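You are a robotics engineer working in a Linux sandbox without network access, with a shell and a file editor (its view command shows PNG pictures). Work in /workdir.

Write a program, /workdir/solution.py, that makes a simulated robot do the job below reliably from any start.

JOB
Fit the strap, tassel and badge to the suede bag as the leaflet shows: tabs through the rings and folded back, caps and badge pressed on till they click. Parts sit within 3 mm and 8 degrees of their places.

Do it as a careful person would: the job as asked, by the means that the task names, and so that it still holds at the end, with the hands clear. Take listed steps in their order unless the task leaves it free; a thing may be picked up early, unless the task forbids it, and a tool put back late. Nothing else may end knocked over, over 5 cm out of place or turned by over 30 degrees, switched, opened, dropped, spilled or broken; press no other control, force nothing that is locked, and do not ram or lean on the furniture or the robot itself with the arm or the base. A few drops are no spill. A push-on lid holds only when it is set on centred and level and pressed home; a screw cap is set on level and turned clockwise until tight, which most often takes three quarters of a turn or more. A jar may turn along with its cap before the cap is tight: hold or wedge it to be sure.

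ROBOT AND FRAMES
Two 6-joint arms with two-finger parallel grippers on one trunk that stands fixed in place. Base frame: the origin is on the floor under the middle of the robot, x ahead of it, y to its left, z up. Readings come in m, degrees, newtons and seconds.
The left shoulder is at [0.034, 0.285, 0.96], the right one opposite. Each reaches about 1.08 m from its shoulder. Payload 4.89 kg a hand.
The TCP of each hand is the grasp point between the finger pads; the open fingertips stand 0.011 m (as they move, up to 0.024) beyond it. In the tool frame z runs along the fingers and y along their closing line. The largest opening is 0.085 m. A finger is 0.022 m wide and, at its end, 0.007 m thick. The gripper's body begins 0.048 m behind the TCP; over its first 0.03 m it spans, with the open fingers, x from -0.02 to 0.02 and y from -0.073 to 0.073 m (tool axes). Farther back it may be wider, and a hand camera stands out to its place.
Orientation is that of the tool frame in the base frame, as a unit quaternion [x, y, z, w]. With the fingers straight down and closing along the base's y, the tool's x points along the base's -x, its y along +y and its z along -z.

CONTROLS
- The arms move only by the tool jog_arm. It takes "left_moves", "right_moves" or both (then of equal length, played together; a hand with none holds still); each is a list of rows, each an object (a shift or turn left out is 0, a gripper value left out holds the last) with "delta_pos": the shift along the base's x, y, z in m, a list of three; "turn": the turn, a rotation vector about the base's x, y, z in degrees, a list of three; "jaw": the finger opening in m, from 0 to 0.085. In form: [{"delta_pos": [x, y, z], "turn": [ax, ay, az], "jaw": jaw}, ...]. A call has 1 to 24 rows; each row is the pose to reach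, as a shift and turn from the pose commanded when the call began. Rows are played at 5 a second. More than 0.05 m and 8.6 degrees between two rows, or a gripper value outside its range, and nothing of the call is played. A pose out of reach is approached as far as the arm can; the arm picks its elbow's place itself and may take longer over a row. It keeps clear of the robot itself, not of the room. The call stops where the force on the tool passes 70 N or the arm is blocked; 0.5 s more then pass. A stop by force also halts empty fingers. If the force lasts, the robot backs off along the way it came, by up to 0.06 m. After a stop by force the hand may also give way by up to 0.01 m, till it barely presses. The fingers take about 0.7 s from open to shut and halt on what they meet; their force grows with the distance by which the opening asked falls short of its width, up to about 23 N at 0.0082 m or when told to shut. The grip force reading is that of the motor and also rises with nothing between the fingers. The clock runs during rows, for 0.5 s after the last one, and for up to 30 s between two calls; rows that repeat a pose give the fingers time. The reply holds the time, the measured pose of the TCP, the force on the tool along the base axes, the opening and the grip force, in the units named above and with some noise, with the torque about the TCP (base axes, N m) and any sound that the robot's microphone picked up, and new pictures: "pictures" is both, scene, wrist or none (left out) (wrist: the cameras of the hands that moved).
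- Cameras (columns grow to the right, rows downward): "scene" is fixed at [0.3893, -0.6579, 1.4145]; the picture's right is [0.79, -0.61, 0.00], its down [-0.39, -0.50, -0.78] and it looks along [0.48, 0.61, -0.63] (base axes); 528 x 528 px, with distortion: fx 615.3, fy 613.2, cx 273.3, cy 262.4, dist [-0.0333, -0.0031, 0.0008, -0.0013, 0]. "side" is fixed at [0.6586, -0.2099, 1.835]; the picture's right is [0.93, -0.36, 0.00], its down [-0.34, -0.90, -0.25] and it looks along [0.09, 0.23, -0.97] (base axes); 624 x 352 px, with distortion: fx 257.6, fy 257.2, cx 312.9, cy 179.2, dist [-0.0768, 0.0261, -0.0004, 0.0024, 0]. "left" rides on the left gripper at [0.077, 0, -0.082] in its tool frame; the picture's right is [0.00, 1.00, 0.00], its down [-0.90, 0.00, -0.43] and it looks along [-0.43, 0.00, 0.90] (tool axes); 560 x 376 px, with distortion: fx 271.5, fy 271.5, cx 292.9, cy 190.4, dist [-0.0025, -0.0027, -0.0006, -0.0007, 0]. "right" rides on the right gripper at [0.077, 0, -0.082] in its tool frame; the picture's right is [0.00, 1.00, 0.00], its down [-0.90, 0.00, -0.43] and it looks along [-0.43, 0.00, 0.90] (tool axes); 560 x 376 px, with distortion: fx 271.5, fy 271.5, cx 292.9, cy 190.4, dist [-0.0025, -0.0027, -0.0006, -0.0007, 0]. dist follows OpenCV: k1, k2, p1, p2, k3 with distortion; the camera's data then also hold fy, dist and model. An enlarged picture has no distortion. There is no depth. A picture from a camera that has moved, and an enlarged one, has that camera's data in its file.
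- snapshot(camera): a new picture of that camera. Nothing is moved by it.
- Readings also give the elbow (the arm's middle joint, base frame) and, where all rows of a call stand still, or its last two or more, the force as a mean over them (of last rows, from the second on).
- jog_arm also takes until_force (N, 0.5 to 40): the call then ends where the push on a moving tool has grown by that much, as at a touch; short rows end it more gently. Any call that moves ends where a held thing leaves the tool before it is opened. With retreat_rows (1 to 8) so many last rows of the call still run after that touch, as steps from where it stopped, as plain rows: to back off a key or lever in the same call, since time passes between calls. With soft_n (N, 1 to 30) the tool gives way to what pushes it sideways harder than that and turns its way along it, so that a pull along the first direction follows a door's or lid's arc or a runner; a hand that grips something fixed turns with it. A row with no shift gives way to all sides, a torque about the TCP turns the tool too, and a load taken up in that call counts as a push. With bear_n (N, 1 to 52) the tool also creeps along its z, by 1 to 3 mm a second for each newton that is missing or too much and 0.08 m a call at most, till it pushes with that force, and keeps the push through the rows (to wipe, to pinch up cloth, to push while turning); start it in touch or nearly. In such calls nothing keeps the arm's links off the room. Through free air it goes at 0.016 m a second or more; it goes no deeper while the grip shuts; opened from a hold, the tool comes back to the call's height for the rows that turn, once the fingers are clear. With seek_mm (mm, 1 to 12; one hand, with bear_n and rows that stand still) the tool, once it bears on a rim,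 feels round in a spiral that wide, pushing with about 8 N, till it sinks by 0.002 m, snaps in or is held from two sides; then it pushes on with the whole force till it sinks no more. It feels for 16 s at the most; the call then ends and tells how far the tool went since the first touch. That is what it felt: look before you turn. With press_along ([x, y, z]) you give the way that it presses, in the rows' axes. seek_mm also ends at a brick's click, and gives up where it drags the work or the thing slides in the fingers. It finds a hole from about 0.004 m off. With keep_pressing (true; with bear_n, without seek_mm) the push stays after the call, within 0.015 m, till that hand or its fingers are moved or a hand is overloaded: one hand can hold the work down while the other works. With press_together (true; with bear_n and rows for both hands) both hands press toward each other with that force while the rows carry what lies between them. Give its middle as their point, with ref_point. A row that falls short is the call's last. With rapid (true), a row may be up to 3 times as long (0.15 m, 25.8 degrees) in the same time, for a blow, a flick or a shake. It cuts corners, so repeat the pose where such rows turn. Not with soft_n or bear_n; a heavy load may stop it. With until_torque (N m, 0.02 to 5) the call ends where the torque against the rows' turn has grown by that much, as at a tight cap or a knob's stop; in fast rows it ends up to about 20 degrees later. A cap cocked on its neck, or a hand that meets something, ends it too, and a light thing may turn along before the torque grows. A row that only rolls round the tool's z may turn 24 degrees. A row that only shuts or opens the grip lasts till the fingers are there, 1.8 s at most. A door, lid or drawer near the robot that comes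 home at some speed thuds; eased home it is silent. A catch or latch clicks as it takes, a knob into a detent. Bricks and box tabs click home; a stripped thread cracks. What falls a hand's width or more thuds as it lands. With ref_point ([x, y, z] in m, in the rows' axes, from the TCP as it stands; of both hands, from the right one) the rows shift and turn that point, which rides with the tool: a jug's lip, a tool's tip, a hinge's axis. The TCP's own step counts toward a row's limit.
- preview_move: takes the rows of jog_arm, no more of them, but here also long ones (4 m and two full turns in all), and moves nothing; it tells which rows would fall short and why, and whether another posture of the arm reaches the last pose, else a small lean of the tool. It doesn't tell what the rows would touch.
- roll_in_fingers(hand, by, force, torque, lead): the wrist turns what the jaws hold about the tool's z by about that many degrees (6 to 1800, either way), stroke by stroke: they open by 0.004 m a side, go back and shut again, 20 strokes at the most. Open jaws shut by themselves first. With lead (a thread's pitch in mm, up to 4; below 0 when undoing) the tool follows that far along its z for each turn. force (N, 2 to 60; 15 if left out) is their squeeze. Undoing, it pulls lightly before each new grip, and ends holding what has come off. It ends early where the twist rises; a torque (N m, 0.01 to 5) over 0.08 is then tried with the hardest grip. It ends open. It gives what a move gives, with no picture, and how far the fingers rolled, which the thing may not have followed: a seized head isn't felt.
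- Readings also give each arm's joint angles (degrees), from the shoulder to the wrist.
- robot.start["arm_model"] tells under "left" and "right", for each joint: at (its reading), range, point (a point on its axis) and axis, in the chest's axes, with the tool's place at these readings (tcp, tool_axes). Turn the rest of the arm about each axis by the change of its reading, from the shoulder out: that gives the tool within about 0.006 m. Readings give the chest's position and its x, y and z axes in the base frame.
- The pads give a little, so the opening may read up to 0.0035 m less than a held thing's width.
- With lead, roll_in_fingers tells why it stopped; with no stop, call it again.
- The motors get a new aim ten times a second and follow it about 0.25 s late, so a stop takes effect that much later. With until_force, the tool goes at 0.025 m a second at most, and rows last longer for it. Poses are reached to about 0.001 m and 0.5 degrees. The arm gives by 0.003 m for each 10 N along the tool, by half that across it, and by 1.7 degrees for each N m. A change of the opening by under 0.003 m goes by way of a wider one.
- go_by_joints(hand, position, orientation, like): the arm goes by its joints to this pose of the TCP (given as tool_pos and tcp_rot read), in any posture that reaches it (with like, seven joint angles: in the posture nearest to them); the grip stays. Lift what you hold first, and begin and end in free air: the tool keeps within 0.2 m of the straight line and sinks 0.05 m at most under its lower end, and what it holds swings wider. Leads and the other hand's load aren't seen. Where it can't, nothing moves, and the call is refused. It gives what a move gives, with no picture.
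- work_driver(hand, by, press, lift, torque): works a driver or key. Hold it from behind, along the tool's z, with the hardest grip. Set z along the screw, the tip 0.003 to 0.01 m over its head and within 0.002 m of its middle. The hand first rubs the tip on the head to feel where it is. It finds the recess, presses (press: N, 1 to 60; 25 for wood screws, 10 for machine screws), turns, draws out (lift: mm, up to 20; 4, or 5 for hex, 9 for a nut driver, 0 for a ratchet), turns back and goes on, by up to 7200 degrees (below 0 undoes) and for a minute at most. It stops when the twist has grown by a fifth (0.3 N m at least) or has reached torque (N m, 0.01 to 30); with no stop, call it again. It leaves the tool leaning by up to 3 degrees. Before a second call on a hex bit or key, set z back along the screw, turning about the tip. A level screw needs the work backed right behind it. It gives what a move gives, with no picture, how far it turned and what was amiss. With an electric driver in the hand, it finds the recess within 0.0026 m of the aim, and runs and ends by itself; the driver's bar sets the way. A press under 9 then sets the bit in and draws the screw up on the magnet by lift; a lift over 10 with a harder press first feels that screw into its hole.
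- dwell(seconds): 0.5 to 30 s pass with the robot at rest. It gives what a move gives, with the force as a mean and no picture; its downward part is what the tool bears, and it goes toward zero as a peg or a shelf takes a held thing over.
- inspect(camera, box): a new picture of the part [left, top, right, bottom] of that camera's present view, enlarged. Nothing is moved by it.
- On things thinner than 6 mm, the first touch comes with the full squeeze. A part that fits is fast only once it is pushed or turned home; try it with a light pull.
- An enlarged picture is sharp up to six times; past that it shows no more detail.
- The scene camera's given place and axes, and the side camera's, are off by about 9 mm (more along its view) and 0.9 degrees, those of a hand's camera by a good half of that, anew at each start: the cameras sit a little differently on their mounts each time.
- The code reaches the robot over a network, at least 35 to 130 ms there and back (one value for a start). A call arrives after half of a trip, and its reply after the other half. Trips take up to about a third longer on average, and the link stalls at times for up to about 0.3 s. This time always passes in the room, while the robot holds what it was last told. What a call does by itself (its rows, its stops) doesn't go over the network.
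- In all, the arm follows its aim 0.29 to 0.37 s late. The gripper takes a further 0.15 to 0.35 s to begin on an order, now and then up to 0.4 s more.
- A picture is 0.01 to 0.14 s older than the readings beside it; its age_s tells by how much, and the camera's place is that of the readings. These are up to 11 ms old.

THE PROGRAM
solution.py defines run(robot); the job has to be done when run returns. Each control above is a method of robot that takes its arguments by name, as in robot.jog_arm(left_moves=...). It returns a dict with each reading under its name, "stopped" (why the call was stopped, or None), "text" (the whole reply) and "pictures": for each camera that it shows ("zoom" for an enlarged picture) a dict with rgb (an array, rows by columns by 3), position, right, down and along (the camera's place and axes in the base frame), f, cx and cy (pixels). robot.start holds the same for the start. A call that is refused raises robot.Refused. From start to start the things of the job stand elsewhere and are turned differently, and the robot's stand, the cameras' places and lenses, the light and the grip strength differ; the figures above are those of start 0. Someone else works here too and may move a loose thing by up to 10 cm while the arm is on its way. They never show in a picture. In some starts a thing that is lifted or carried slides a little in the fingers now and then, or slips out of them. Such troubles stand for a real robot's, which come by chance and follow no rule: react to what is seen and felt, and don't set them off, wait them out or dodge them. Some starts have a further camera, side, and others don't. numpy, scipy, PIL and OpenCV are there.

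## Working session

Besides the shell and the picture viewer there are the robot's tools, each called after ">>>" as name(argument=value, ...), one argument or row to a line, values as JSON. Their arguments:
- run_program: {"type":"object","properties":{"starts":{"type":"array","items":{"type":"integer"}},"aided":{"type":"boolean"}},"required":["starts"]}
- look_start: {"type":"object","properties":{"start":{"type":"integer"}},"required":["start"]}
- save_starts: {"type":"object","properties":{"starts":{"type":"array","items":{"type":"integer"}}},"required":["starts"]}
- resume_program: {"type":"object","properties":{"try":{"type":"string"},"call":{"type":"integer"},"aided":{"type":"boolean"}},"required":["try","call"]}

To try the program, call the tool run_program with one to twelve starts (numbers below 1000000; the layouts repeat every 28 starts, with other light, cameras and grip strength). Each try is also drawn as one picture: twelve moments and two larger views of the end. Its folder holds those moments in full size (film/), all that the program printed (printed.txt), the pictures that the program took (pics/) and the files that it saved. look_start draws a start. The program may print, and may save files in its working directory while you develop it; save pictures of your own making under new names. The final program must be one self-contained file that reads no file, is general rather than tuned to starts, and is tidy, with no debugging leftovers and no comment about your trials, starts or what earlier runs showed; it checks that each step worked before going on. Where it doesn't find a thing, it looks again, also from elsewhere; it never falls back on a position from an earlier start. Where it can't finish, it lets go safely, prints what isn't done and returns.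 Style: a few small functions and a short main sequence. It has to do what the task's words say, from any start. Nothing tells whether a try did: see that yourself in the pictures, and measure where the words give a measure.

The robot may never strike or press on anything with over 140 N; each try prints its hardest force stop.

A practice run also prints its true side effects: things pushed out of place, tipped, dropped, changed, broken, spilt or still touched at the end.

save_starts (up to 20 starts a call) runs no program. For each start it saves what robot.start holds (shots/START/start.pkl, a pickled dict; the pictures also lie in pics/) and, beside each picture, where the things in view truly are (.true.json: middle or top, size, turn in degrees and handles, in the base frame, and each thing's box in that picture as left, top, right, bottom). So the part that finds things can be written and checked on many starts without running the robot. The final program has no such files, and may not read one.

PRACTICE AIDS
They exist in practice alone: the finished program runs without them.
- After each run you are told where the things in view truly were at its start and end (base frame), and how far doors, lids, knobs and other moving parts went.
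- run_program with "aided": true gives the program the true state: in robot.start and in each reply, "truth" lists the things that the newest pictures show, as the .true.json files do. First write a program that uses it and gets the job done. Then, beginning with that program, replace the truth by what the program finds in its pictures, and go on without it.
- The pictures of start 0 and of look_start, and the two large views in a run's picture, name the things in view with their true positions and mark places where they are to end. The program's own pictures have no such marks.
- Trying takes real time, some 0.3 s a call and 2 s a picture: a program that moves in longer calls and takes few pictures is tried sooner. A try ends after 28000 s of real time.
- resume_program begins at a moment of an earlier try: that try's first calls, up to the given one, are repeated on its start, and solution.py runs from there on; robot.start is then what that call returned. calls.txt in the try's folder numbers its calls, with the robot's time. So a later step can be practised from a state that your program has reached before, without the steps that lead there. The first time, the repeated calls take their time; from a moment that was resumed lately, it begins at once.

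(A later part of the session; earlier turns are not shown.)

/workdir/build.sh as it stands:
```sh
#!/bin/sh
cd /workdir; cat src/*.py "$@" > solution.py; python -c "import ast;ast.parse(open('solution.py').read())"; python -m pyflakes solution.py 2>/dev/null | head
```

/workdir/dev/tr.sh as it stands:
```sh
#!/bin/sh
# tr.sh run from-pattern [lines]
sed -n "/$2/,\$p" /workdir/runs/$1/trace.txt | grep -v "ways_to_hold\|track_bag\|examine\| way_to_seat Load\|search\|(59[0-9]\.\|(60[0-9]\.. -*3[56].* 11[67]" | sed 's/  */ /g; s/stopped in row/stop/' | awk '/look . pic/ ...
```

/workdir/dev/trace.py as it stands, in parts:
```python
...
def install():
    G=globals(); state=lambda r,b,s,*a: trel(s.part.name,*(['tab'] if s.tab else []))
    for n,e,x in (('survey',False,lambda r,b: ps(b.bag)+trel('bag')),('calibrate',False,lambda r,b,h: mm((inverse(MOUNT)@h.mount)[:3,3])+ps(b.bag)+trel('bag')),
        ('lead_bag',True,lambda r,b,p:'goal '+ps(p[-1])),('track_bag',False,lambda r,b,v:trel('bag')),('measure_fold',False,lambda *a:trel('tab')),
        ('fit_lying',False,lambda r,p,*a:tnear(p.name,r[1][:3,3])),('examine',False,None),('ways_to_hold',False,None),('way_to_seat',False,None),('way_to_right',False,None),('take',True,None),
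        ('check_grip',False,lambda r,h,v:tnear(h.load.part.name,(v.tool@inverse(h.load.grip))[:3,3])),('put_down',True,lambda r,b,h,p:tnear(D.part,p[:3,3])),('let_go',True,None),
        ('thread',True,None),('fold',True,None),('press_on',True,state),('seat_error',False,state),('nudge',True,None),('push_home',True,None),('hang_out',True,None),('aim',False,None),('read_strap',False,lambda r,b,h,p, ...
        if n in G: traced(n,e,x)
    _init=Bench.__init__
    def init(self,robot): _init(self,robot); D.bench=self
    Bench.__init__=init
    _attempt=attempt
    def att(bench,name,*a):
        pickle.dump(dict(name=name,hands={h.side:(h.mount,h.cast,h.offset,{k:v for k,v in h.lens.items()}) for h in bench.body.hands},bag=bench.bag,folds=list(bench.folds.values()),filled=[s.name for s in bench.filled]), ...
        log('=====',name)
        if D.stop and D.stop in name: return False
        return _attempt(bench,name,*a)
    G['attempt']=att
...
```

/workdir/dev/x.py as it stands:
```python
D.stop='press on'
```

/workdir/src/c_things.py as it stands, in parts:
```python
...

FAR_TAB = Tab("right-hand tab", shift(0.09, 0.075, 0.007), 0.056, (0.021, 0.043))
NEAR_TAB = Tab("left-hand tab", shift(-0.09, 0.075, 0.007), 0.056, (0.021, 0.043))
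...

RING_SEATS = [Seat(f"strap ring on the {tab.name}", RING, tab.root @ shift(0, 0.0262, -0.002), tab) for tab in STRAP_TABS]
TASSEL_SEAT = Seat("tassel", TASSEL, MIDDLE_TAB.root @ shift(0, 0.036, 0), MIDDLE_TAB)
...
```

```bash
cd /workdir && cp -r src bak/src5 && : > dev/x.py && ./build.sh dev/trace.py dev/x.py && grep -h "read_strap\|> spread\|> roll_over\|> nudge\|===== hang" runs/022*/trace.txt | sed 's/  */ /g; s/strap ring on the//; s/-hand tab//; s/^[0-9]* //' | cut -c1-70 | tr '\n' '|' | sed 's/t[0-9]* ===== hang the strap/\n/g; s/read_strap/rd/g'
```

```text
|t80 rd  right (-178, '(-23.1 177.2 -44.9)') TRUE R|t142 rd  left (-24, '(-2.9 166.8 -44.8)') TRUE L|t198 rd  left (38, '(-25.4 308.2 -42.4)') TRUE L|t198 > sprd  left|t231 rd  right (-29, '(3.4 317.4 -44.7)') TRUE R|t242 > nudge  right (1.1 -4.3 0.0)y0.5t10|
|t77 rd  right (-127, '(-54.4 513.3 -23.4)') TRUE L|t133 rd  left None TRUE R|t185 rd  left None TRUE R|t205 rd  right (-31, '(18.8 303.5 -22.1)') TRUE L|t205 > sprd  right|t238 rd  left None TRUE R|t258 rd  right None TRUE L|t269 > nudge  right (-3.5 -3.1 -0.0)y9.5t10|t297 > nudge  right (-1.6 -4.5 -0.0)y6.1t10|t332 > nudge  left (10.8 -7.0 0.0)y-32.6t10|t364 > nudge  right (-1.5 -2.0 0.0)y8.0t2 n=3|t381 > nudge  left (-0.2 -1.9 0.0)y1.1t2 n=3|
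|t76 rd  left (80, '(19.6 342.1 -41.9)') TRUE L|t141 rd  right (416, '(-16.8 327.9 -44.6)') TRUE R|t154 > roll_over  right|t181 rd  right (403, '(-33.8 327.5 -42.1)') TRUE R|t201 > roll_over  right|t325 rd  left (17, '(28.8 312.6 -42.9)') TRUE L|t325 > sprd  left|t356 rd  right (-32, '(-0.6 316.6 -43.0)') TRUE R|t387 > nudge  right (0.3 -2.2 -0.0)y-1.6t2 n=3|t405 > nudge  left (1.3 -3.2 -0.0)y1.8t2 n=3|
|t83 rd  right (-100, '(-228.0 175.9 2.7)') TRUE R|t149 rd  left (343, '(-34.6 188.9 -38.5)') TRUE L|t219 rd  left (41, '(-25.3 316.3 -44.5)') TRUE L|t219 > sprd  left|t250 rd  right (-29, '(0.4 321.7 -45.1)') TRUE R|t282 > nudge  right (-0.2 -2.9 -0.0)y-0.4t2 n=3|
|t124 rd  right (-149, '(-54.9 160.2 -43.8)') TRUE R|t184 rd  left (-18, '(-29.5 135.8 -44.6)') TRUE L|t240 rd  left (44, '(-28.1 311.8 -43.0)') TRUE L|t240 > sprd  left|t272 rd  right (-29, '(1.7 318.4 -43.7)') TRUE R|t283 > nudge  right (-1.7 -4.1 -0.0)y0.4t10|t336 > nudge  right (0.2 -1.8 0.0)y-0.5t2 n=3|
|t108 rd  right None TRUE R|t177 rd  left (103, '(66.9 251.3 -39.9)') TRUE L|t195 > roll_over  left|t272 rd  left (24, '(12.9 300.1 -44.5)') TRUE L|t272 > sprd  left|t304 rd  right (-25, '(-6.6 314.8 -42.1)') TRUE R|t336 > nudge  right (2.4 -3.5 0.0)y0.2t2 n=3|
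```

>>> run_program(
  starts=[30,32,33,35,36,37,38,39,41],
  aided=true,
)

```text
start 30: the program ran to its end; ended at 794 s after 489 calls; force stops 0; side effects: none; picture: runs/023_start30/film.png
truly, at the start (base frame, m): tan suede bag middle [0.747, -0.043, 0.775], turned -100.0 degrees; red tassel middle [0.668, -0.437, 0.756], turned 49.0 degrees; strap ring middle [0.698, 0.322, 0.745], turned 19.0 degrees; strap ring middle [0.793, 0.219, 0.745], turned -5.0 degrees; rivet cap middle [0.733, -0.246, 0.745], turned -85.0 degrees; rivet cap middle [0.797, -0.361, 0.754], turned 49.0 degrees; rivet cap middle [0.826, -0.246, 0.745], turned 40.0 degrees; rivet cap middle [0.783, -0.456, 0.754], turned 107.0 degrees; rivet cap middle [0.778, -0.51, 0.754], turned 15.0 degrees; brass badge middle [0.739, -0.459, 0.761], turned -106.0 degrees; rivet board middle [0.742, -0.407, 0.749], turned -106.0 degrees; middle leather tab middle [0.771, -0.047, 0.821], turned to -0.0 degrees (shut 90.0, open 0.0); left leather tab middle [0.832, 0.034, 0.831], turned to 0.0 degrees (shut 90.0, open 0.0); right leather tab middle [0.802, -0.143, 0.831], turned to 0.0 degrees (shut 90.0, open 0.0)
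truly, at the end (base frame, m): tan suede bag middle [0.748, 0.016, 0.775], turned 0.0 degrees; red tassel middle [0.748, 0.005, 0.803], turned 180.0 degrees; strap ring middle [0.658, 0.114, 0.801], turned 1.0 degrees; strap ring middle [0.838, 0.112, 0.801], turned -2.0 degrees; rivet cap middle [0.838, 0.044, 0.81], turned -61.0 degrees; rivet cap middle [0.838, 0.066, 0.81], turned 77.0 degrees; rivet cap middle [0.658, 0.066, 0.81], turned 91.0 degrees; rivet cap middle [0.748, 0.065, 0.81], turned -94.0 degrees; rivet cap middle [0.658, 0.044, 0.81], turned 108.0 degrees; brass badge middle [0.823, -0.025, 0.8], turned -1.0 degrees; looped shoulder strap middle [0.753, 0.244, 0.769], its own corners [[0.67, 0.131, 0.8], [0.827, 0.129, 0.8], [0.851, 0.127, 0.8], [0.646, 0.13, 0.8]], 99% lying open
truly, parts that move: middle leather tab turns from 90 (shut) to 0 (open) degrees: -0 at the start, -0.2 to 90 on the way, 90 at the end; left leather tab turns from 90 (shut) to 0 (open) degrees: 0 at the start, 0 to 90 on the way, 90 at the end; right leather tab turns from 90 (shut) to 0 (open) degrees: 0 at the start, 0 to 90 on the way, 89.8 at the end
[53 t104] hang the strap: the strap ring slipped out of the fingers
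[189 t344] press on cap 1 of the right-hand tab: the cap is no longer where it was
[326 t546] hang the tassel: the tassel slipped out of the fingers
[374 t622] press on the cap of the middle tab: the cap slipped out of the fingers
[489 t794] Strap, tassel and badge are fitted.
[489 t794] real 529 pics 147

start 32: the program ran to its end; ended at 781 s after 477 calls; force stops 0; side effects: none; picture: runs/023_start32/film.png
truly, at the start (base frame, m): tan suede bag middle [0.774, 0.112, 0.775], turned 1.0 degrees; red tassel middle [0.747, -0.113, 0.747], turned -133.0 degrees; strap ring middle [0.811, 0.607, 0.745], turned 141.0 degrees; strap ring middle [0.663, 0.403, 0.756], turned 120.0 degrees; rivet cap middle [0.997, -0.236, 0.745], turned -175.0 degrees; rivet cap middle [0.925, -0.173, 0.745], turned 19.0 degrees; rivet cap middle [0.961, -0.252, 0.745], turned 80.0 degrees; rivet cap middle [0.756, -0.386, 0.745], turned -146.0 degrees; rivet cap middle [0.911, -0.059, 0.745], turned 171.0 degrees; brass badge middle [0.805, -0.318, 0.761], turned -91.0 degrees; left leather tab middle [0.683, 0.181, 0.831], turned to 0.0 degrees (shut 90.0, open 0.0); middle leather tab middle [0.773, 0.136, 0.821], turned to -0.0 degrees (shut 90.0, open 0.0); right leather tab middle [0.863, 0.184, 0.831], turned to 0.0 degrees (shut 90.0, open 0.0); looped shoulder strap middle [0.767, 0.452, 0.754], its own corners [[0.792, 0.602, 0.745], [0.67, 0.416, 0.743], [0.668, 0.42, 0.766], [0.811, 0.587, 0.746]], 67% lying open; rivet board middle [0.794, -0.268, 0.749], turned -91.0 degrees
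truly, at the end (base frame, m): tan suede bag middle [0.756, 0.073, 0.775], turned -10.0 degrees; red tassel middle [0.755, 0.062, 0.803], turned 170.0 degrees; strap ring middle [0.683, 0.184, 0.801], turned -9.0 degrees; strap ring middle [0.861, 0.153, 0.801], turned -12.0 degrees; rivet cap middle [0.849, 0.085, 0.81], turned -121.0 degrees; rivet cap middle [0.764, 0.121, 0.81], turned 47.0 degrees; rivet cap middle [0.676, 0.137, 0.81], turned 151.0 degrees; rivet cap middle [0.672, 0.115, 0.81], turned -157.0 degrees; rivet cap middle [0.853, 0.107, 0.81], turned -139.0 degrees; brass badge middle [0.823, 0.02, 0.8], turned -9.0 degrees; left leather tab middle [0.674, 0.13, 0.803], turned to 90.0 degrees (shut 90.0, open 0.0)
truly, parts that move: left leather tab turns from 90 (shut) to 0 (open) degrees: 0 at the start, 0 to 90 on the way, 90 at the end; middle leather tab turns from 90 (shut) to 0 (open) degrees: -0 at the start, -0.6 to 90 on the way, 90 at the end; right leather tab turns from 90 (shut) to 0 (open) degrees: 0 at the start, 0 to 90 on the way, 89.9 at the end
[249 t434] press on cap 1 of the right-hand tab: the cap is no longer where it was
[261 t451] press on cap 1 of the right-hand tab: the cap is no longer where it was
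[477 t781] Strap, tassel and badge are fitted.
[477 t781] real 578 pics 127

start 33: the program ran to its end; ended at 694 s after 447 calls; force stops 0; side effects: none; picture: runs/023_start33/film.png
truly, at the start (base frame, m): tan suede bag middle [0.859, 0.032, 0.775], turned -16.0 degrees; red tassel middle [0.976, -0.292, 0.747], turned 63.0 degrees; strap ring middle [0.629, 0.322, 0.745], turned -33.0 degrees; strap ring middle [0.682, 0.238, 0.745], turned -67.0 degrees; rivet cap middle [0.836, -0.398, 0.754], turned -47.0 degrees; rivet cap middle [0.608, -0.167, 0.745], turned -147.0 degrees; rivet cap middle [0.741, -0.436, 0.745], turned 59.0 degrees; rivet cap middle [0.741, -0.174, 0.747], turned 179.0 degrees; rivet cap middle [0.801, -0.351, 0.754], turned -5.0 degrees; brass badge middle [0.758, -0.357, 0.761], turned -95.0 degrees; left leather tab middle [0.791, 0.124, 0.831], turned to 0.0 degrees (shut 90.0, open 0.0); rivet board middle [0.751, -0.306, 0.749], turned -95.0 degrees; middle leather tab middle [0.866, 0.055, 0.821], turned to -0.0 degrees (shut 90.0, open 0.0); looped shoulder strap middle [0.757, 0.364, 0.75], its own corners [[0.648, 0.329, 0.745], [0.692, 0.256, 0.745], [0.701, 0.233, 0.745], [0.628, 0.342, 0.745]], 90% lying open
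truly, at the end (base frame, m): tan suede bag middle [0.741, 0.081, 0.775], turned 1.0 degrees; red tassel middle [0.74, 0.069, 0.803], turned -179.0 degrees; strap ring middle [0.65, 0.176, 0.801], turned 4.0 degrees; strap ring middle [0.831, 0.179, 0.801], turned -2.0 degrees; rivet cap middle [0.831, 0.109, 0.81], turned -93.0 degrees; rivet cap middle [0.83, 0.131, 0.81], turned -113.0 degrees; rivet cap middle [0.651, 0.107, 0.81], turned 63.0 degrees; rivet cap middle [0.74, 0.129, 0.81], turned -134.0 degrees; rivet cap middle [0.65, 0.129, 0.81], turned 78.0 degrees; brass badge middle [0.816, 0.04, 0.8], turned 2.0 degrees; looped shoulder strap middle [0.74, 0.307, 0.769], its own corners [[0.661, 0.193, 0.8], [0.82, 0.196, 0.8], [0.844, 0.195, 0.8], [0.637, 0.191, 0.8]], 95% lying open; left leather tab middle [0.65, 0.122, 0.803], turned to 89.9 degrees (shut 90.0, open 0.0)
truly, parts that move: left leather tab turns from 90 (shut) to 0 (open) degrees: 0 at the start, 0 to 90 on the way, 89.9 at the end; middle leather tab turns from 90 (shut) to 0 (open) degrees: -0 at the start, -0.1 to 90 on the way, 90 at the end; right leather tab turns from 90 (shut) to 0 (open) degrees: 0 at the start, 0 to 90 on the way, 90 at the end
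[231 t374] press on cap 1 of the left-hand tab: the cap is no longer where it was
[302 t478] hang the tassel: the tassel slipped out of the fingers
[447 t694] Strap, tassel and badge are fitted.
[447 t694] real 474 pics 120

start 35: the program ran to its end; ended at 664 s after 380 calls; force stops 0; side effects: none; picture: runs/023_start35/film.png
truly, at the start (base frame, m): tan suede bag middle [0.9, -0.087, 0.775], turned 94.0 degrees; red tassel middle [0.671, -0.134, 0.747], turned -161.0 degrees; strap ring middle [0.686, 0.378, 0.745], turned 9.0 degrees; strap ring middle [0.764, 0.319, 0.745], turned 122.0 degrees; rivet cap middle [0.744, -0.247, 0.745], turned -30.0 degrees; rivet cap middle [0.97, -0.278, 0.745], turned 150.0 degrees; rivet cap middle [0.745, -0.145, 0.745], turned 176.0 degrees; rivet cap middle [0.998, -0.4, 0.745], turned 59.0 degrees; rivet cap middle [0.851, -0.369, 0.754], turned 97.0 degrees; brass badge middle [0.799, -0.465, 0.761], turned -99.0 degrees; looped shoulder strap middle [0.643, 0.303, 0.766], its own corners [[0.695, 0.395, 0.745], [0.757, 0.3, 0.745], [0.744, 0.32, 0.745], [0.671, 0.392, 0.745]], 100% lying open; right leather tab middle [0.823, -0.003, 0.831], turned to 0.0 degrees (shut 90.0, open 0.0); rivet board middle [0.795, -0.413, 0.749], turned -99.0 degrees; left leather tab middle [0.837, -0.182, 0.831], turned to 0.0 degrees (shut 90.0, open 0.0)
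truly, at the end (base frame, m): tan suede bag middle [0.781, 0.041, 0.775], turned -9.0 degrees; red tassel middle [0.778, 0.029, 0.803], turned 171.0 degrees; strap ring middle [0.707, 0.151, 0.801], turned -6.0 degrees; strap ring middle [0.886, 0.123, 0.801], turned -11.0 degrees; rivet cap middle [0.874, 0.054, 0.81], turned 28.0 degrees; rivet cap middle [0.878, 0.076, 0.81], turned 177.0 degrees; rivet cap middle [0.696, 0.082, 0.81], turned -159.0 degrees; rivet cap middle [0.7, 0.104, 0.81], turned 98.0 degrees; rivet cap middle [0.789, 0.089, 0.81], turned 139.0 degrees; brass badge middle [0.848, -0.012, 0.8], turned -9.0 degrees
truly, parts that move: right leather tab turns from 90 (shut) to 0 (open) degrees: 0 at the start, 0 to 90 on the way, 90 at the end; left leather tab turns from 90 (shut) to 0 (open) degrees: 0 at the start, -0.2 to 90 on the way, 90 at the end; middle leather tab turns from 90 (shut) to 0 (open) degrees: -0 at the start, -0.6 to 90 on the way, 90 at the end
[380 t664] Strap, tassel and badge are fitted.
[380 t664] real 471 pics 107

start 36: the program ran to its end; ended at 540 s after 329 calls; force stops 0; side effects: none; picture: runs/023_start36/film.png
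truly, at the start (base frame, m): tan suede bag middle [0.851, 0.073, 0.775], turned 178.0 degrees; red tassel middle [0.652, -0.214, 0.756], turned 108.0 degrees; strap ring middle [0.75, 0.505, 0.745], turned 159.0 degrees; strap ring middle [0.661, 0.3, 0.745], turned -166.0 degrees; rivet cap middle [0.894, -0.103, 0.745], turned -77.0 degrees; rivet cap middle [0.923, -0.151, 0.745], turned -171.0 degrees; rivet cap middle [0.852, -0.171, 0.754], turned 109.0 degrees; rivet cap middle [0.881, -0.357, 0.745], turned -46.0 degrees; rivet cap middle [0.695, -0.285, 0.754], turned -67.0 degrees; brass badge middle [0.756, -0.234, 0.761], turned -82.0 degrees; rivet board middle [0.737, -0.186, 0.749], turned -82.0 degrees; looped shoulder strap middle [0.691, 0.293, 0.76], its own corners [[0.733, 0.494, 0.745], [0.677, 0.288, 0.746], [0.653, 0.282, 0.746], [0.755, 0.485, 0.745]], 79% lying open; right leather tab middle [0.758, 0.006, 0.831], turned to -0.0 degrees (shut 90.0, open 0.0); middle leather tab middle [0.85, 0.049, 0.821], turned to 0.0 degrees (shut 90.0, open 0.0)
truly, at the end (base frame, m): tan suede bag middle [0.751, 0.065, 0.775], turned 2.0 degrees; red tassel middle [0.652, -0.214, 0.756], turned 108.0 degrees; strap ring middle [0.659, 0.159, 0.801], turned -1.0 degrees; strap ring middle [0.842, 0.166, 0.805], turned -12.0 degrees; rivet cap middle [0.894, -0.103, 0.745], turned -77.0 degrees; rivet cap middle [0.923, -0.151, 0.745], turned -171.0 degrees; rivet cap middle [0.852, -0.171, 0.754], turned 109.0 degrees; rivet cap middle [0.881, -0.357, 0.745], turned -46.0 degrees; rivet cap middle [0.695, -0.285, 0.754], turned -67.0 degrees; brass badge middle [0.756, -0.234, 0.761], turned -82.0 degrees; looped shoulder strap middle [0.745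, 0.256, 0.782], its own corners [[0.671, 0.175, 0.8], [0.833, 0.183, 0.806], [0.853, 0.179, 0.795], [0.647, 0.175, 0.8]], 72% lying open; left leather tab middle [0.66, 0.105, 0.803], turned to 89.8 degrees (shut 90.0, open 0.0)
truly, parts that move: right leather tab turns from 90 (shut) to 0 (open) degrees: -0 at the start, -25 to 90 on the way, -25 at the end; middle leather tab turns from 90 (shut) to 0 (open) degrees: 0 at the start, -0.3 to 2.1 on the way, -0.2 at the end; left leather tab turns from 90 (shut) to 0 (open) degrees: -0 at the start, -0 to 90 on the way, 89.8 at the end
[240 t407] align the strap rings: the strap ring is not on its tab
[247 t417] align the strap rings: the strap ring is not on its tab
[254 t428] align the strap rings: the strap ring is not on its tab
[261 t438] align the strap rings: the strap ring is not on its tab
[268 t448] align the strap rings: the strap ring is not on its tab
[275 t459] align the strap rings: the strap ring is not on its tab
[282 t469] align the strap rings: the strap ring is not on its tab
[284 t471] check the right-hand tab: the strap ring is not on its tab
[291 t481] check the right-hand tab: the strap ring is not on its tab
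[298 t492] check the right-hand tab: the strap ring is not on its tab
[305 t502] check the right-hand tab: the strap ring is not on its tab
[312 t513] check the right-hand tab: the strap ring is not on its tab
[319 t523] check the right-hand tab: the strap ring is not on its tab
[326 t534] check the right-hand tab: the strap ring is not on its tab
[329 t540] Not done: align the strap rings; check the right-hand tab; c
[329 t540] real 420 pics 103

start 37: the program ran to its end; ended at 826 s after 496 calls; force stops 0; side effects: none; picture: runs/023_start37/film.png
truly, at the start (base frame, m): tan suede bag middle [0.858, -0.072, 0.775], turned -151.0 degrees; red tassel middle [0.724, -0.535, 0.756], turned -112.0 degrees; strap ring middle [0.649, 0.312, 0.746], turned -73.0 degrees; strap ring middle [0.676, 0.252, 0.745], turned 84.0 degrees; rivet cap middle [0.683, -0.422, 0.754], turned -62.0 degrees; rivet cap middle [0.852, -0.368, 0.754], turned -175.0 degrees; rivet cap middle [0.967, -0.335, 0.745], turned 140.0 degrees; rivet cap middle [0.694, -0.303, 0.745], turned 96.0 degrees; rivet cap middle [0.822, -0.299, 0.745], turned -156.0 degrees; brass badge middle [0.825, -0.488, 0.761], turned -81.0 degrees; looped shoulder strap middle [0.6, 0.273, 0.656], its own corners [[0.637, 0.296, 0.746], [0.659, 0.242, 0.745], [0.661, 0.266, 0.746], [0.63, 0.319, 0.746]], 52% lying open; rivet board middle [0.806, -0.441, 0.749], turned -81.0 degrees; right leather tab middle [0.813, -0.177, 0.831], turned to 0.0 degrees (shut 90.0, open 0.0); middle leather tab middle [0.87, -0.093, 0.821], turned to -0.0 degrees (shut 90.0, open 0.0)
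truly, at the end (base frame, m): tan suede bag middle [0.778, 0.005, 0.775], turned 0.0 degrees; red tassel middle [0.778, -0.007, 0.803], turned 180.0 degrees; strap ring middle [0.688, 0.102, 0.801], turned 0.0 degrees; strap ring middle [0.869, 0.101, 0.801], turned -3.0 degrees; rivet cap middle [0.688, 0.054, 0.81], turned -22.0 degrees; rivet cap middle [0.688, 0.032, 0.81], turned -91.0 degrees; rivet cap middle [0.868, 0.032, 0.81], turned 167.0 degrees; rivet cap middle [0.778, 0.053, 0.81], turned 118.0 degrees; rivet cap middle [0.868, 0.054, 0.81], turned -141.0 degrees; brass badge middle [0.853, -0.037, 0.8], turned 0.0 degrees
truly, parts that move: right leather tab turns from 90 (shut) to 0 (open) degrees: 0 at the start, 0 to 90 on the way, 89.9 at the end; middle leather tab turns from 90 (shut) to 0 (open) degrees: -0 at the start, -16.2 to 90 on the way, 90 at the end; left leather tab turns from 90 (shut) to 0 (open) degrees: 0 at the start, -6.8 to 90 on the way, 90 at the end
[371 t639] press on cap 2 of the left-hand tab: the cap is no longer where it was
[496 t826] Strap, tassel and badge are fitted.
[496 t826] real 653 pics 135

start 38: the program ran to its end; ended at 751 s after 434 calls; force stops 0; side effects: none; picture: runs/023_start38/film.png
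truly, at the start (base frame, m): tan suede bag middle [0.766, -0.098, 0.775], turned -90.0 degrees; red tassel middle [0.634, -0.484, 0.758], turned 76.0 degrees; strap ring middle [0.718, 0.326, 0.745], turned -139.0 degrees; strap ring middle [0.709, 0.167, 0.745], turned 171.0 degrees; rivet cap middle [0.905, -0.325, 0.745], turned -65.0 degrees; rivet cap middle [0.858, -0.546, 0.745], turned 155.0 degrees; rivet cap middle [0.824, -0.278, 0.745], turned -102.0 degrees; rivet cap middle [0.866, -0.505, 0.754], turned -115.0 degrees; rivet cap middle [0.924, -0.262, 0.745], turned -114.0 degrees; brass badge middle [0.761, -0.458, 0.761], turned -91.0 degrees; rivet board middle [0.75, -0.408, 0.749], turned -91.0 degrees; looped shoulder strap middle [0.778, 0.149, 0.758], its own corners [[0.719, 0.306, 0.745], [0.718, 0.149, 0.745], [0.695, 0.153, 0.746], [0.737, 0.321, 0.745]], 96% lying open; left leather tab middle [0.837, -0.009, 0.831], turned to 0.0 degrees (shut 90.0, open 0.0); right leather tab middle [0.836, -0.188, 0.831], turned to 0.0 degrees (shut 90.0, open 0.0); middle leather tab middle [0.791, -0.098, 0.821], turned to -0.0 degrees (shut 90.0, open 0.0)
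truly, at the end (base frame, m): tan suede bag middle [0.742, -0.111, 0.775], turned 0.0 degrees; red tassel middle [0.742, -0.123, 0.803], turned 179.0 degrees; strap ring middle [0.653, -0.013, 0.801], turned -5.0 degrees; strap ring middle [0.83, -0.015, 0.802], turned 1.0 degrees; rivet cap middle [0.832, -0.084, 0.81], turned 15.0 degrees; rivet cap middle [0.742, -0.063, 0.81], turned -167.0 degrees; rivet cap middle [0.652, -0.062, 0.81], turned -105.0 degrees; rivet cap middle [0.832, -0.062, 0.81], turned -59.0 degrees; rivet cap middle [0.652, -0.084, 0.81], turned -85.0 degrees; brass badge middle [0.817, -0.153, 0.8], turned -1.0 degrees
truly, parts that move: left leather tab turns from 90 (shut) to 0 (open) degrees: 0 at the start, 0 to 90 on the way, 89.8 at the end; right leather tab turns from 90 (shut) to 0 (open) degrees: 0 at the start, 0 to 90 on the way, 89.8 at the end; middle leather tab turns from 90 (shut) to 0 (open) degrees: -0 at the start, -0.5 to 90 on the way, 90 at the end
[434 t751] Strap, tassel and badge are fitted.
[434 t751] real 542 pics 117

start 39: the program ran to its end; ended at 647 s after 390 calls; force stops 0; side effects: none; picture: runs/023_start39/film.png
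truly, at the start (base frame, m): tan suede bag middle [0.744, 0.077, 0.775], turned -90.0 degrees; red tassel middle [0.768, -0.235, 0.756], turned 76.0 degrees; strap ring middle [0.753, 0.432, 0.745], turned -5.0 degrees; strap ring middle [0.679, 0.372, 0.749], turned 45.0 degrees; rivet cap middle [0.9, -0.035, 0.745], turned 177.0 degrees; rivet cap middle [0.894, -0.129, 0.754], turned -136.0 degrees; rivet cap middle [0.878, -0.415, 0.745], turned 16.0 degrees; rivet cap middle [0.603, -0.001, 0.745], turned 45.0 degrees; rivet cap middle [1.003, -0.259, 0.745], turned 64.0 degrees; brass badge middle [0.847, -0.287, 0.761], turned -72.0 degrees; left leather tab middle [0.815, 0.167, 0.831], turned to 0.0 degrees (shut 90.0, open 0.0); middle leather tab middle [0.769, 0.077, 0.821], turned to -0.0 degrees (shut 90.0, open 0.0); rivet board middle [0.821, -0.243, 0.749], turned -72.0 degrees; right leather tab middle [0.815, -0.013, 0.831], turned to 0.0 degrees (shut 90.0, open 0.0); looped shoulder strap middle [0.688, 0.521, 0.754], its own corners [[0.766, 0.447, 0.746], [0.66, 0.375, 0.746], [0.676, 0.391, 0.753], [0.742, 0.449, 0.745]], 100% lying open
truly, at the end (base frame, m): tan suede bag middle [0.706, 0.146, 0.775], turned -9.0 degrees; red tassel middle [0.703, 0.134, 0.803], turned 171.0 degrees; strap ring middle [0.81, 0.227, 0.801], turned -7.0 degrees; strap ring middle [0.632, 0.255, 0.801], turned -10.0 degrees; rivet cap middle [0.625, 0.209, 0.81], turned -163.0 degrees; rivet cap middle [0.799, 0.159, 0.81], turned -6.0 degrees; rivet cap middle [0.714, 0.194, 0.81], turned 63.0 degrees; rivet cap middle [0.803, 0.18, 0.81], turned 45.0 degrees; rivet cap middle [0.622, 0.187, 0.81], turned -7.0 degrees; brass badge middle [0.773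, 0.093, 0.8], turned -9.0 degrees; left leather tab middle [0.624, 0.202, 0.803], turned to 90.0 degrees (shut 90.0, open 0.0); middle leather tab middle [0.713, 0.188, 0.803], turned to 90.0 degrees (shut 90.0, open 0.0); looped shoulder strap middle [0.742, 0.371, 0.768], its own corners [[0.824, 0.242, 0.8], [0.623, 0.274, 0.8], [0.647, 0.269, 0.8], [0.8, 0.244, 0.8]], 85% lying open
truly, parts that move: left leather tab turns from 90 (shut) to 0 (open) degrees: 0 at the start, 0 to 90 on the way, 90 at the end; middle leather tab turns from 90 (shut) to 0 (open) degrees: -0 at the start, -0.3 to 90 on the way, 90 at the end; right leather tab turns from 90 (shut) to 0 (open) degrees: 0 at the start, 0 to 90 on the way, 90 at the end
[209 t361] press on cap 2 of the right-hand tab: the cap is no longer where it was
[390 t647] Strap, tassel and badge are fitted.
[390 t647] real 466 pics 109

start 41: the program ran to its end; ended at 786 s after 468 calls; force stops 0; side effects: none; picture: runs/023_start41/film.png
truly, at the start (base frame, m): tan suede bag middle [0.779, -0.132, 0.775], turned -5.0 degrees; red tassel middle [0.613, -0.495, 0.747], turned -143.0 degrees; strap ring middle [0.744, 0.265, 0.745], turned -111.0 degrees; strap ring middle [0.63, 0.175, 0.756], turned 17.0 degrees; rivet cap middle [0.915, -0.53, 0.745], turned -114.0 degrees; rivet cap middle [0.77, -0.665, 0.745], turned -9.0 degrees; rivet cap middle [0.843, -0.385, 0.745], turned 152.0 degrees; rivet cap middle [0.631, -0.57, 0.745], turned -67.0 degrees; rivet cap middle [0.749, -0.453, 0.754], turned -9.0 degrees; brass badge middle [0.78, -0.57, 0.761], turned -90.0 degrees; left leather tab middle [0.695, -0.054, 0.831], turned to 0.0 degrees (shut 90.0, open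 0.0); rivet board middle [0.768, -0.52, 0.749], turned -90.0 degrees; middle leather tab middle [0.781, -0.107, 0.821], turned to -0.0 degrees (shut 90.0, open 0.0); looped shoulder strap middle [0.78, 0.147, 0.749], its own corners [[0.755, 0.248, 0.745], [0.625, 0.158, 0.766], [0.631, 0.16, 0.743], [0.764, 0.27, 0.745]], 91% lying open; right leather tab middle [0.875, -0.069, 0.831], turned to 0.0 degrees (shut 90.0, open 0.0)
truly, at the end (base frame, m): tan suede bag middle [0.754, -0.097, 0.775], turned 1.0 degrees; red tassel middle [0.753, -0.11, 0.803], turned -178.0 degrees; strap ring middle [0.662, -0.001, 0.801], turned 1.0 degrees; strap ring middle [0.842, 0.001, 0.801], turned -2.0 degrees; rivet cap middle [0.663, -0.049, 0.81], turned -50.0 degrees; rivet cap middle [0.663, -0.071, 0.81], turned 79.0 degrees; rivet cap middle [0.843, -0.046, 0.81], turned -165.0 degrees; rivet cap middle [0.753, -0.048, 0.81], turned 28.0 degrees; rivet cap middle [0.843, -0.068, 0.81], turned 90.0 degrees; brass badge middle [0.829, -0.137, 0.8], turned 1.0 degrees
truly, parts that move: left leather tab turns from 90 (shut) to 0 (open) degrees: 0 at the start, 0 to 90 on the way, 90 at the end; middle leather tab turns from 90 (shut) to 0 (open) degrees: -0 at the start, -0.1 to 90 on the way, 90 at the end; right leather tab turns from 90 (shut) to 0 (open) degrees: 0 at the start, 0 to 90 on the way, 89.9 at the end
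[468 t786] Strap, tassel and badge are fitted.
[468 t786] real 582 pics 133
```

```bash
cd /workdir; ls; ls dev; wc -l src/*.py; cat dev/ts.sh; ls -d */ | head -30; ls runs 2>/dev/null | tail -15
```

```text
bak
build.sh
dev
pics
runs
shots
solution.py
src
src_old
start0
trace.txt
v
a1.py
a2.py
a3.py
a4.py
a5.py
a6.py
a7.py
al.py
ba0.py
ba1.py
ba2.py
base0.py
cal.pkl
closeups.py
data.py
devtools.py
e1.py
e2.py
e3.py
e4.py
e5.py
e6.py
e7.py
e8.py
e9.py
ed.py
fb.py
mont.py
names.py
off.py
rg.pkl
rg0.py
rg1.py
rv.py
s4.py
s5.py
s6.py
s7.py
s8.py
t1.py
t2.pkl
t2.py
t3.py
t4.py
tab.py
tr.sh
trace.py
ts.sh
x.py
  283 src/a_motion.py
   69 src/b_shapes.py
  164 src/c_things.py
  195 src/d_vision.py
  167 src/e_bench.py
  256 src/f_finding.py
   85 src/f_strap.py
  188 src/g_handling.py
   80 src/g_rolling.py
   86 src/h_layout.py
  317 src/i_steps.py
 1890 total
#!/bin/sh
# short trace
sh /workdir/dev/tr.sh $1 "$2" 2000 ${4:-150} | grep -v "follow_strap\|fit_lying 0.[0-3]\|way_to_seat\|> put_down\|> take\|survey\|let_go\|measure_fold -*[0-3]\.\|check_grip TRUE d(-*0" | sed 's/^\(p[0-9]* \)*\(p[0-9]* \)/\2/; s/strap ring on the//; s/; middle le [-0-9.]*//' | head -${3:-60}
bak/
dev/
pics/
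runs/
shots/
src/
src_old/
start0/
v/
022_start10
022_start11
022_start4
022_start7
022_start8
022_start9
023_start30
023_start32
023_start33
023_start35
023_start36
023_start37
023_start38
023_start39
023_start41
```

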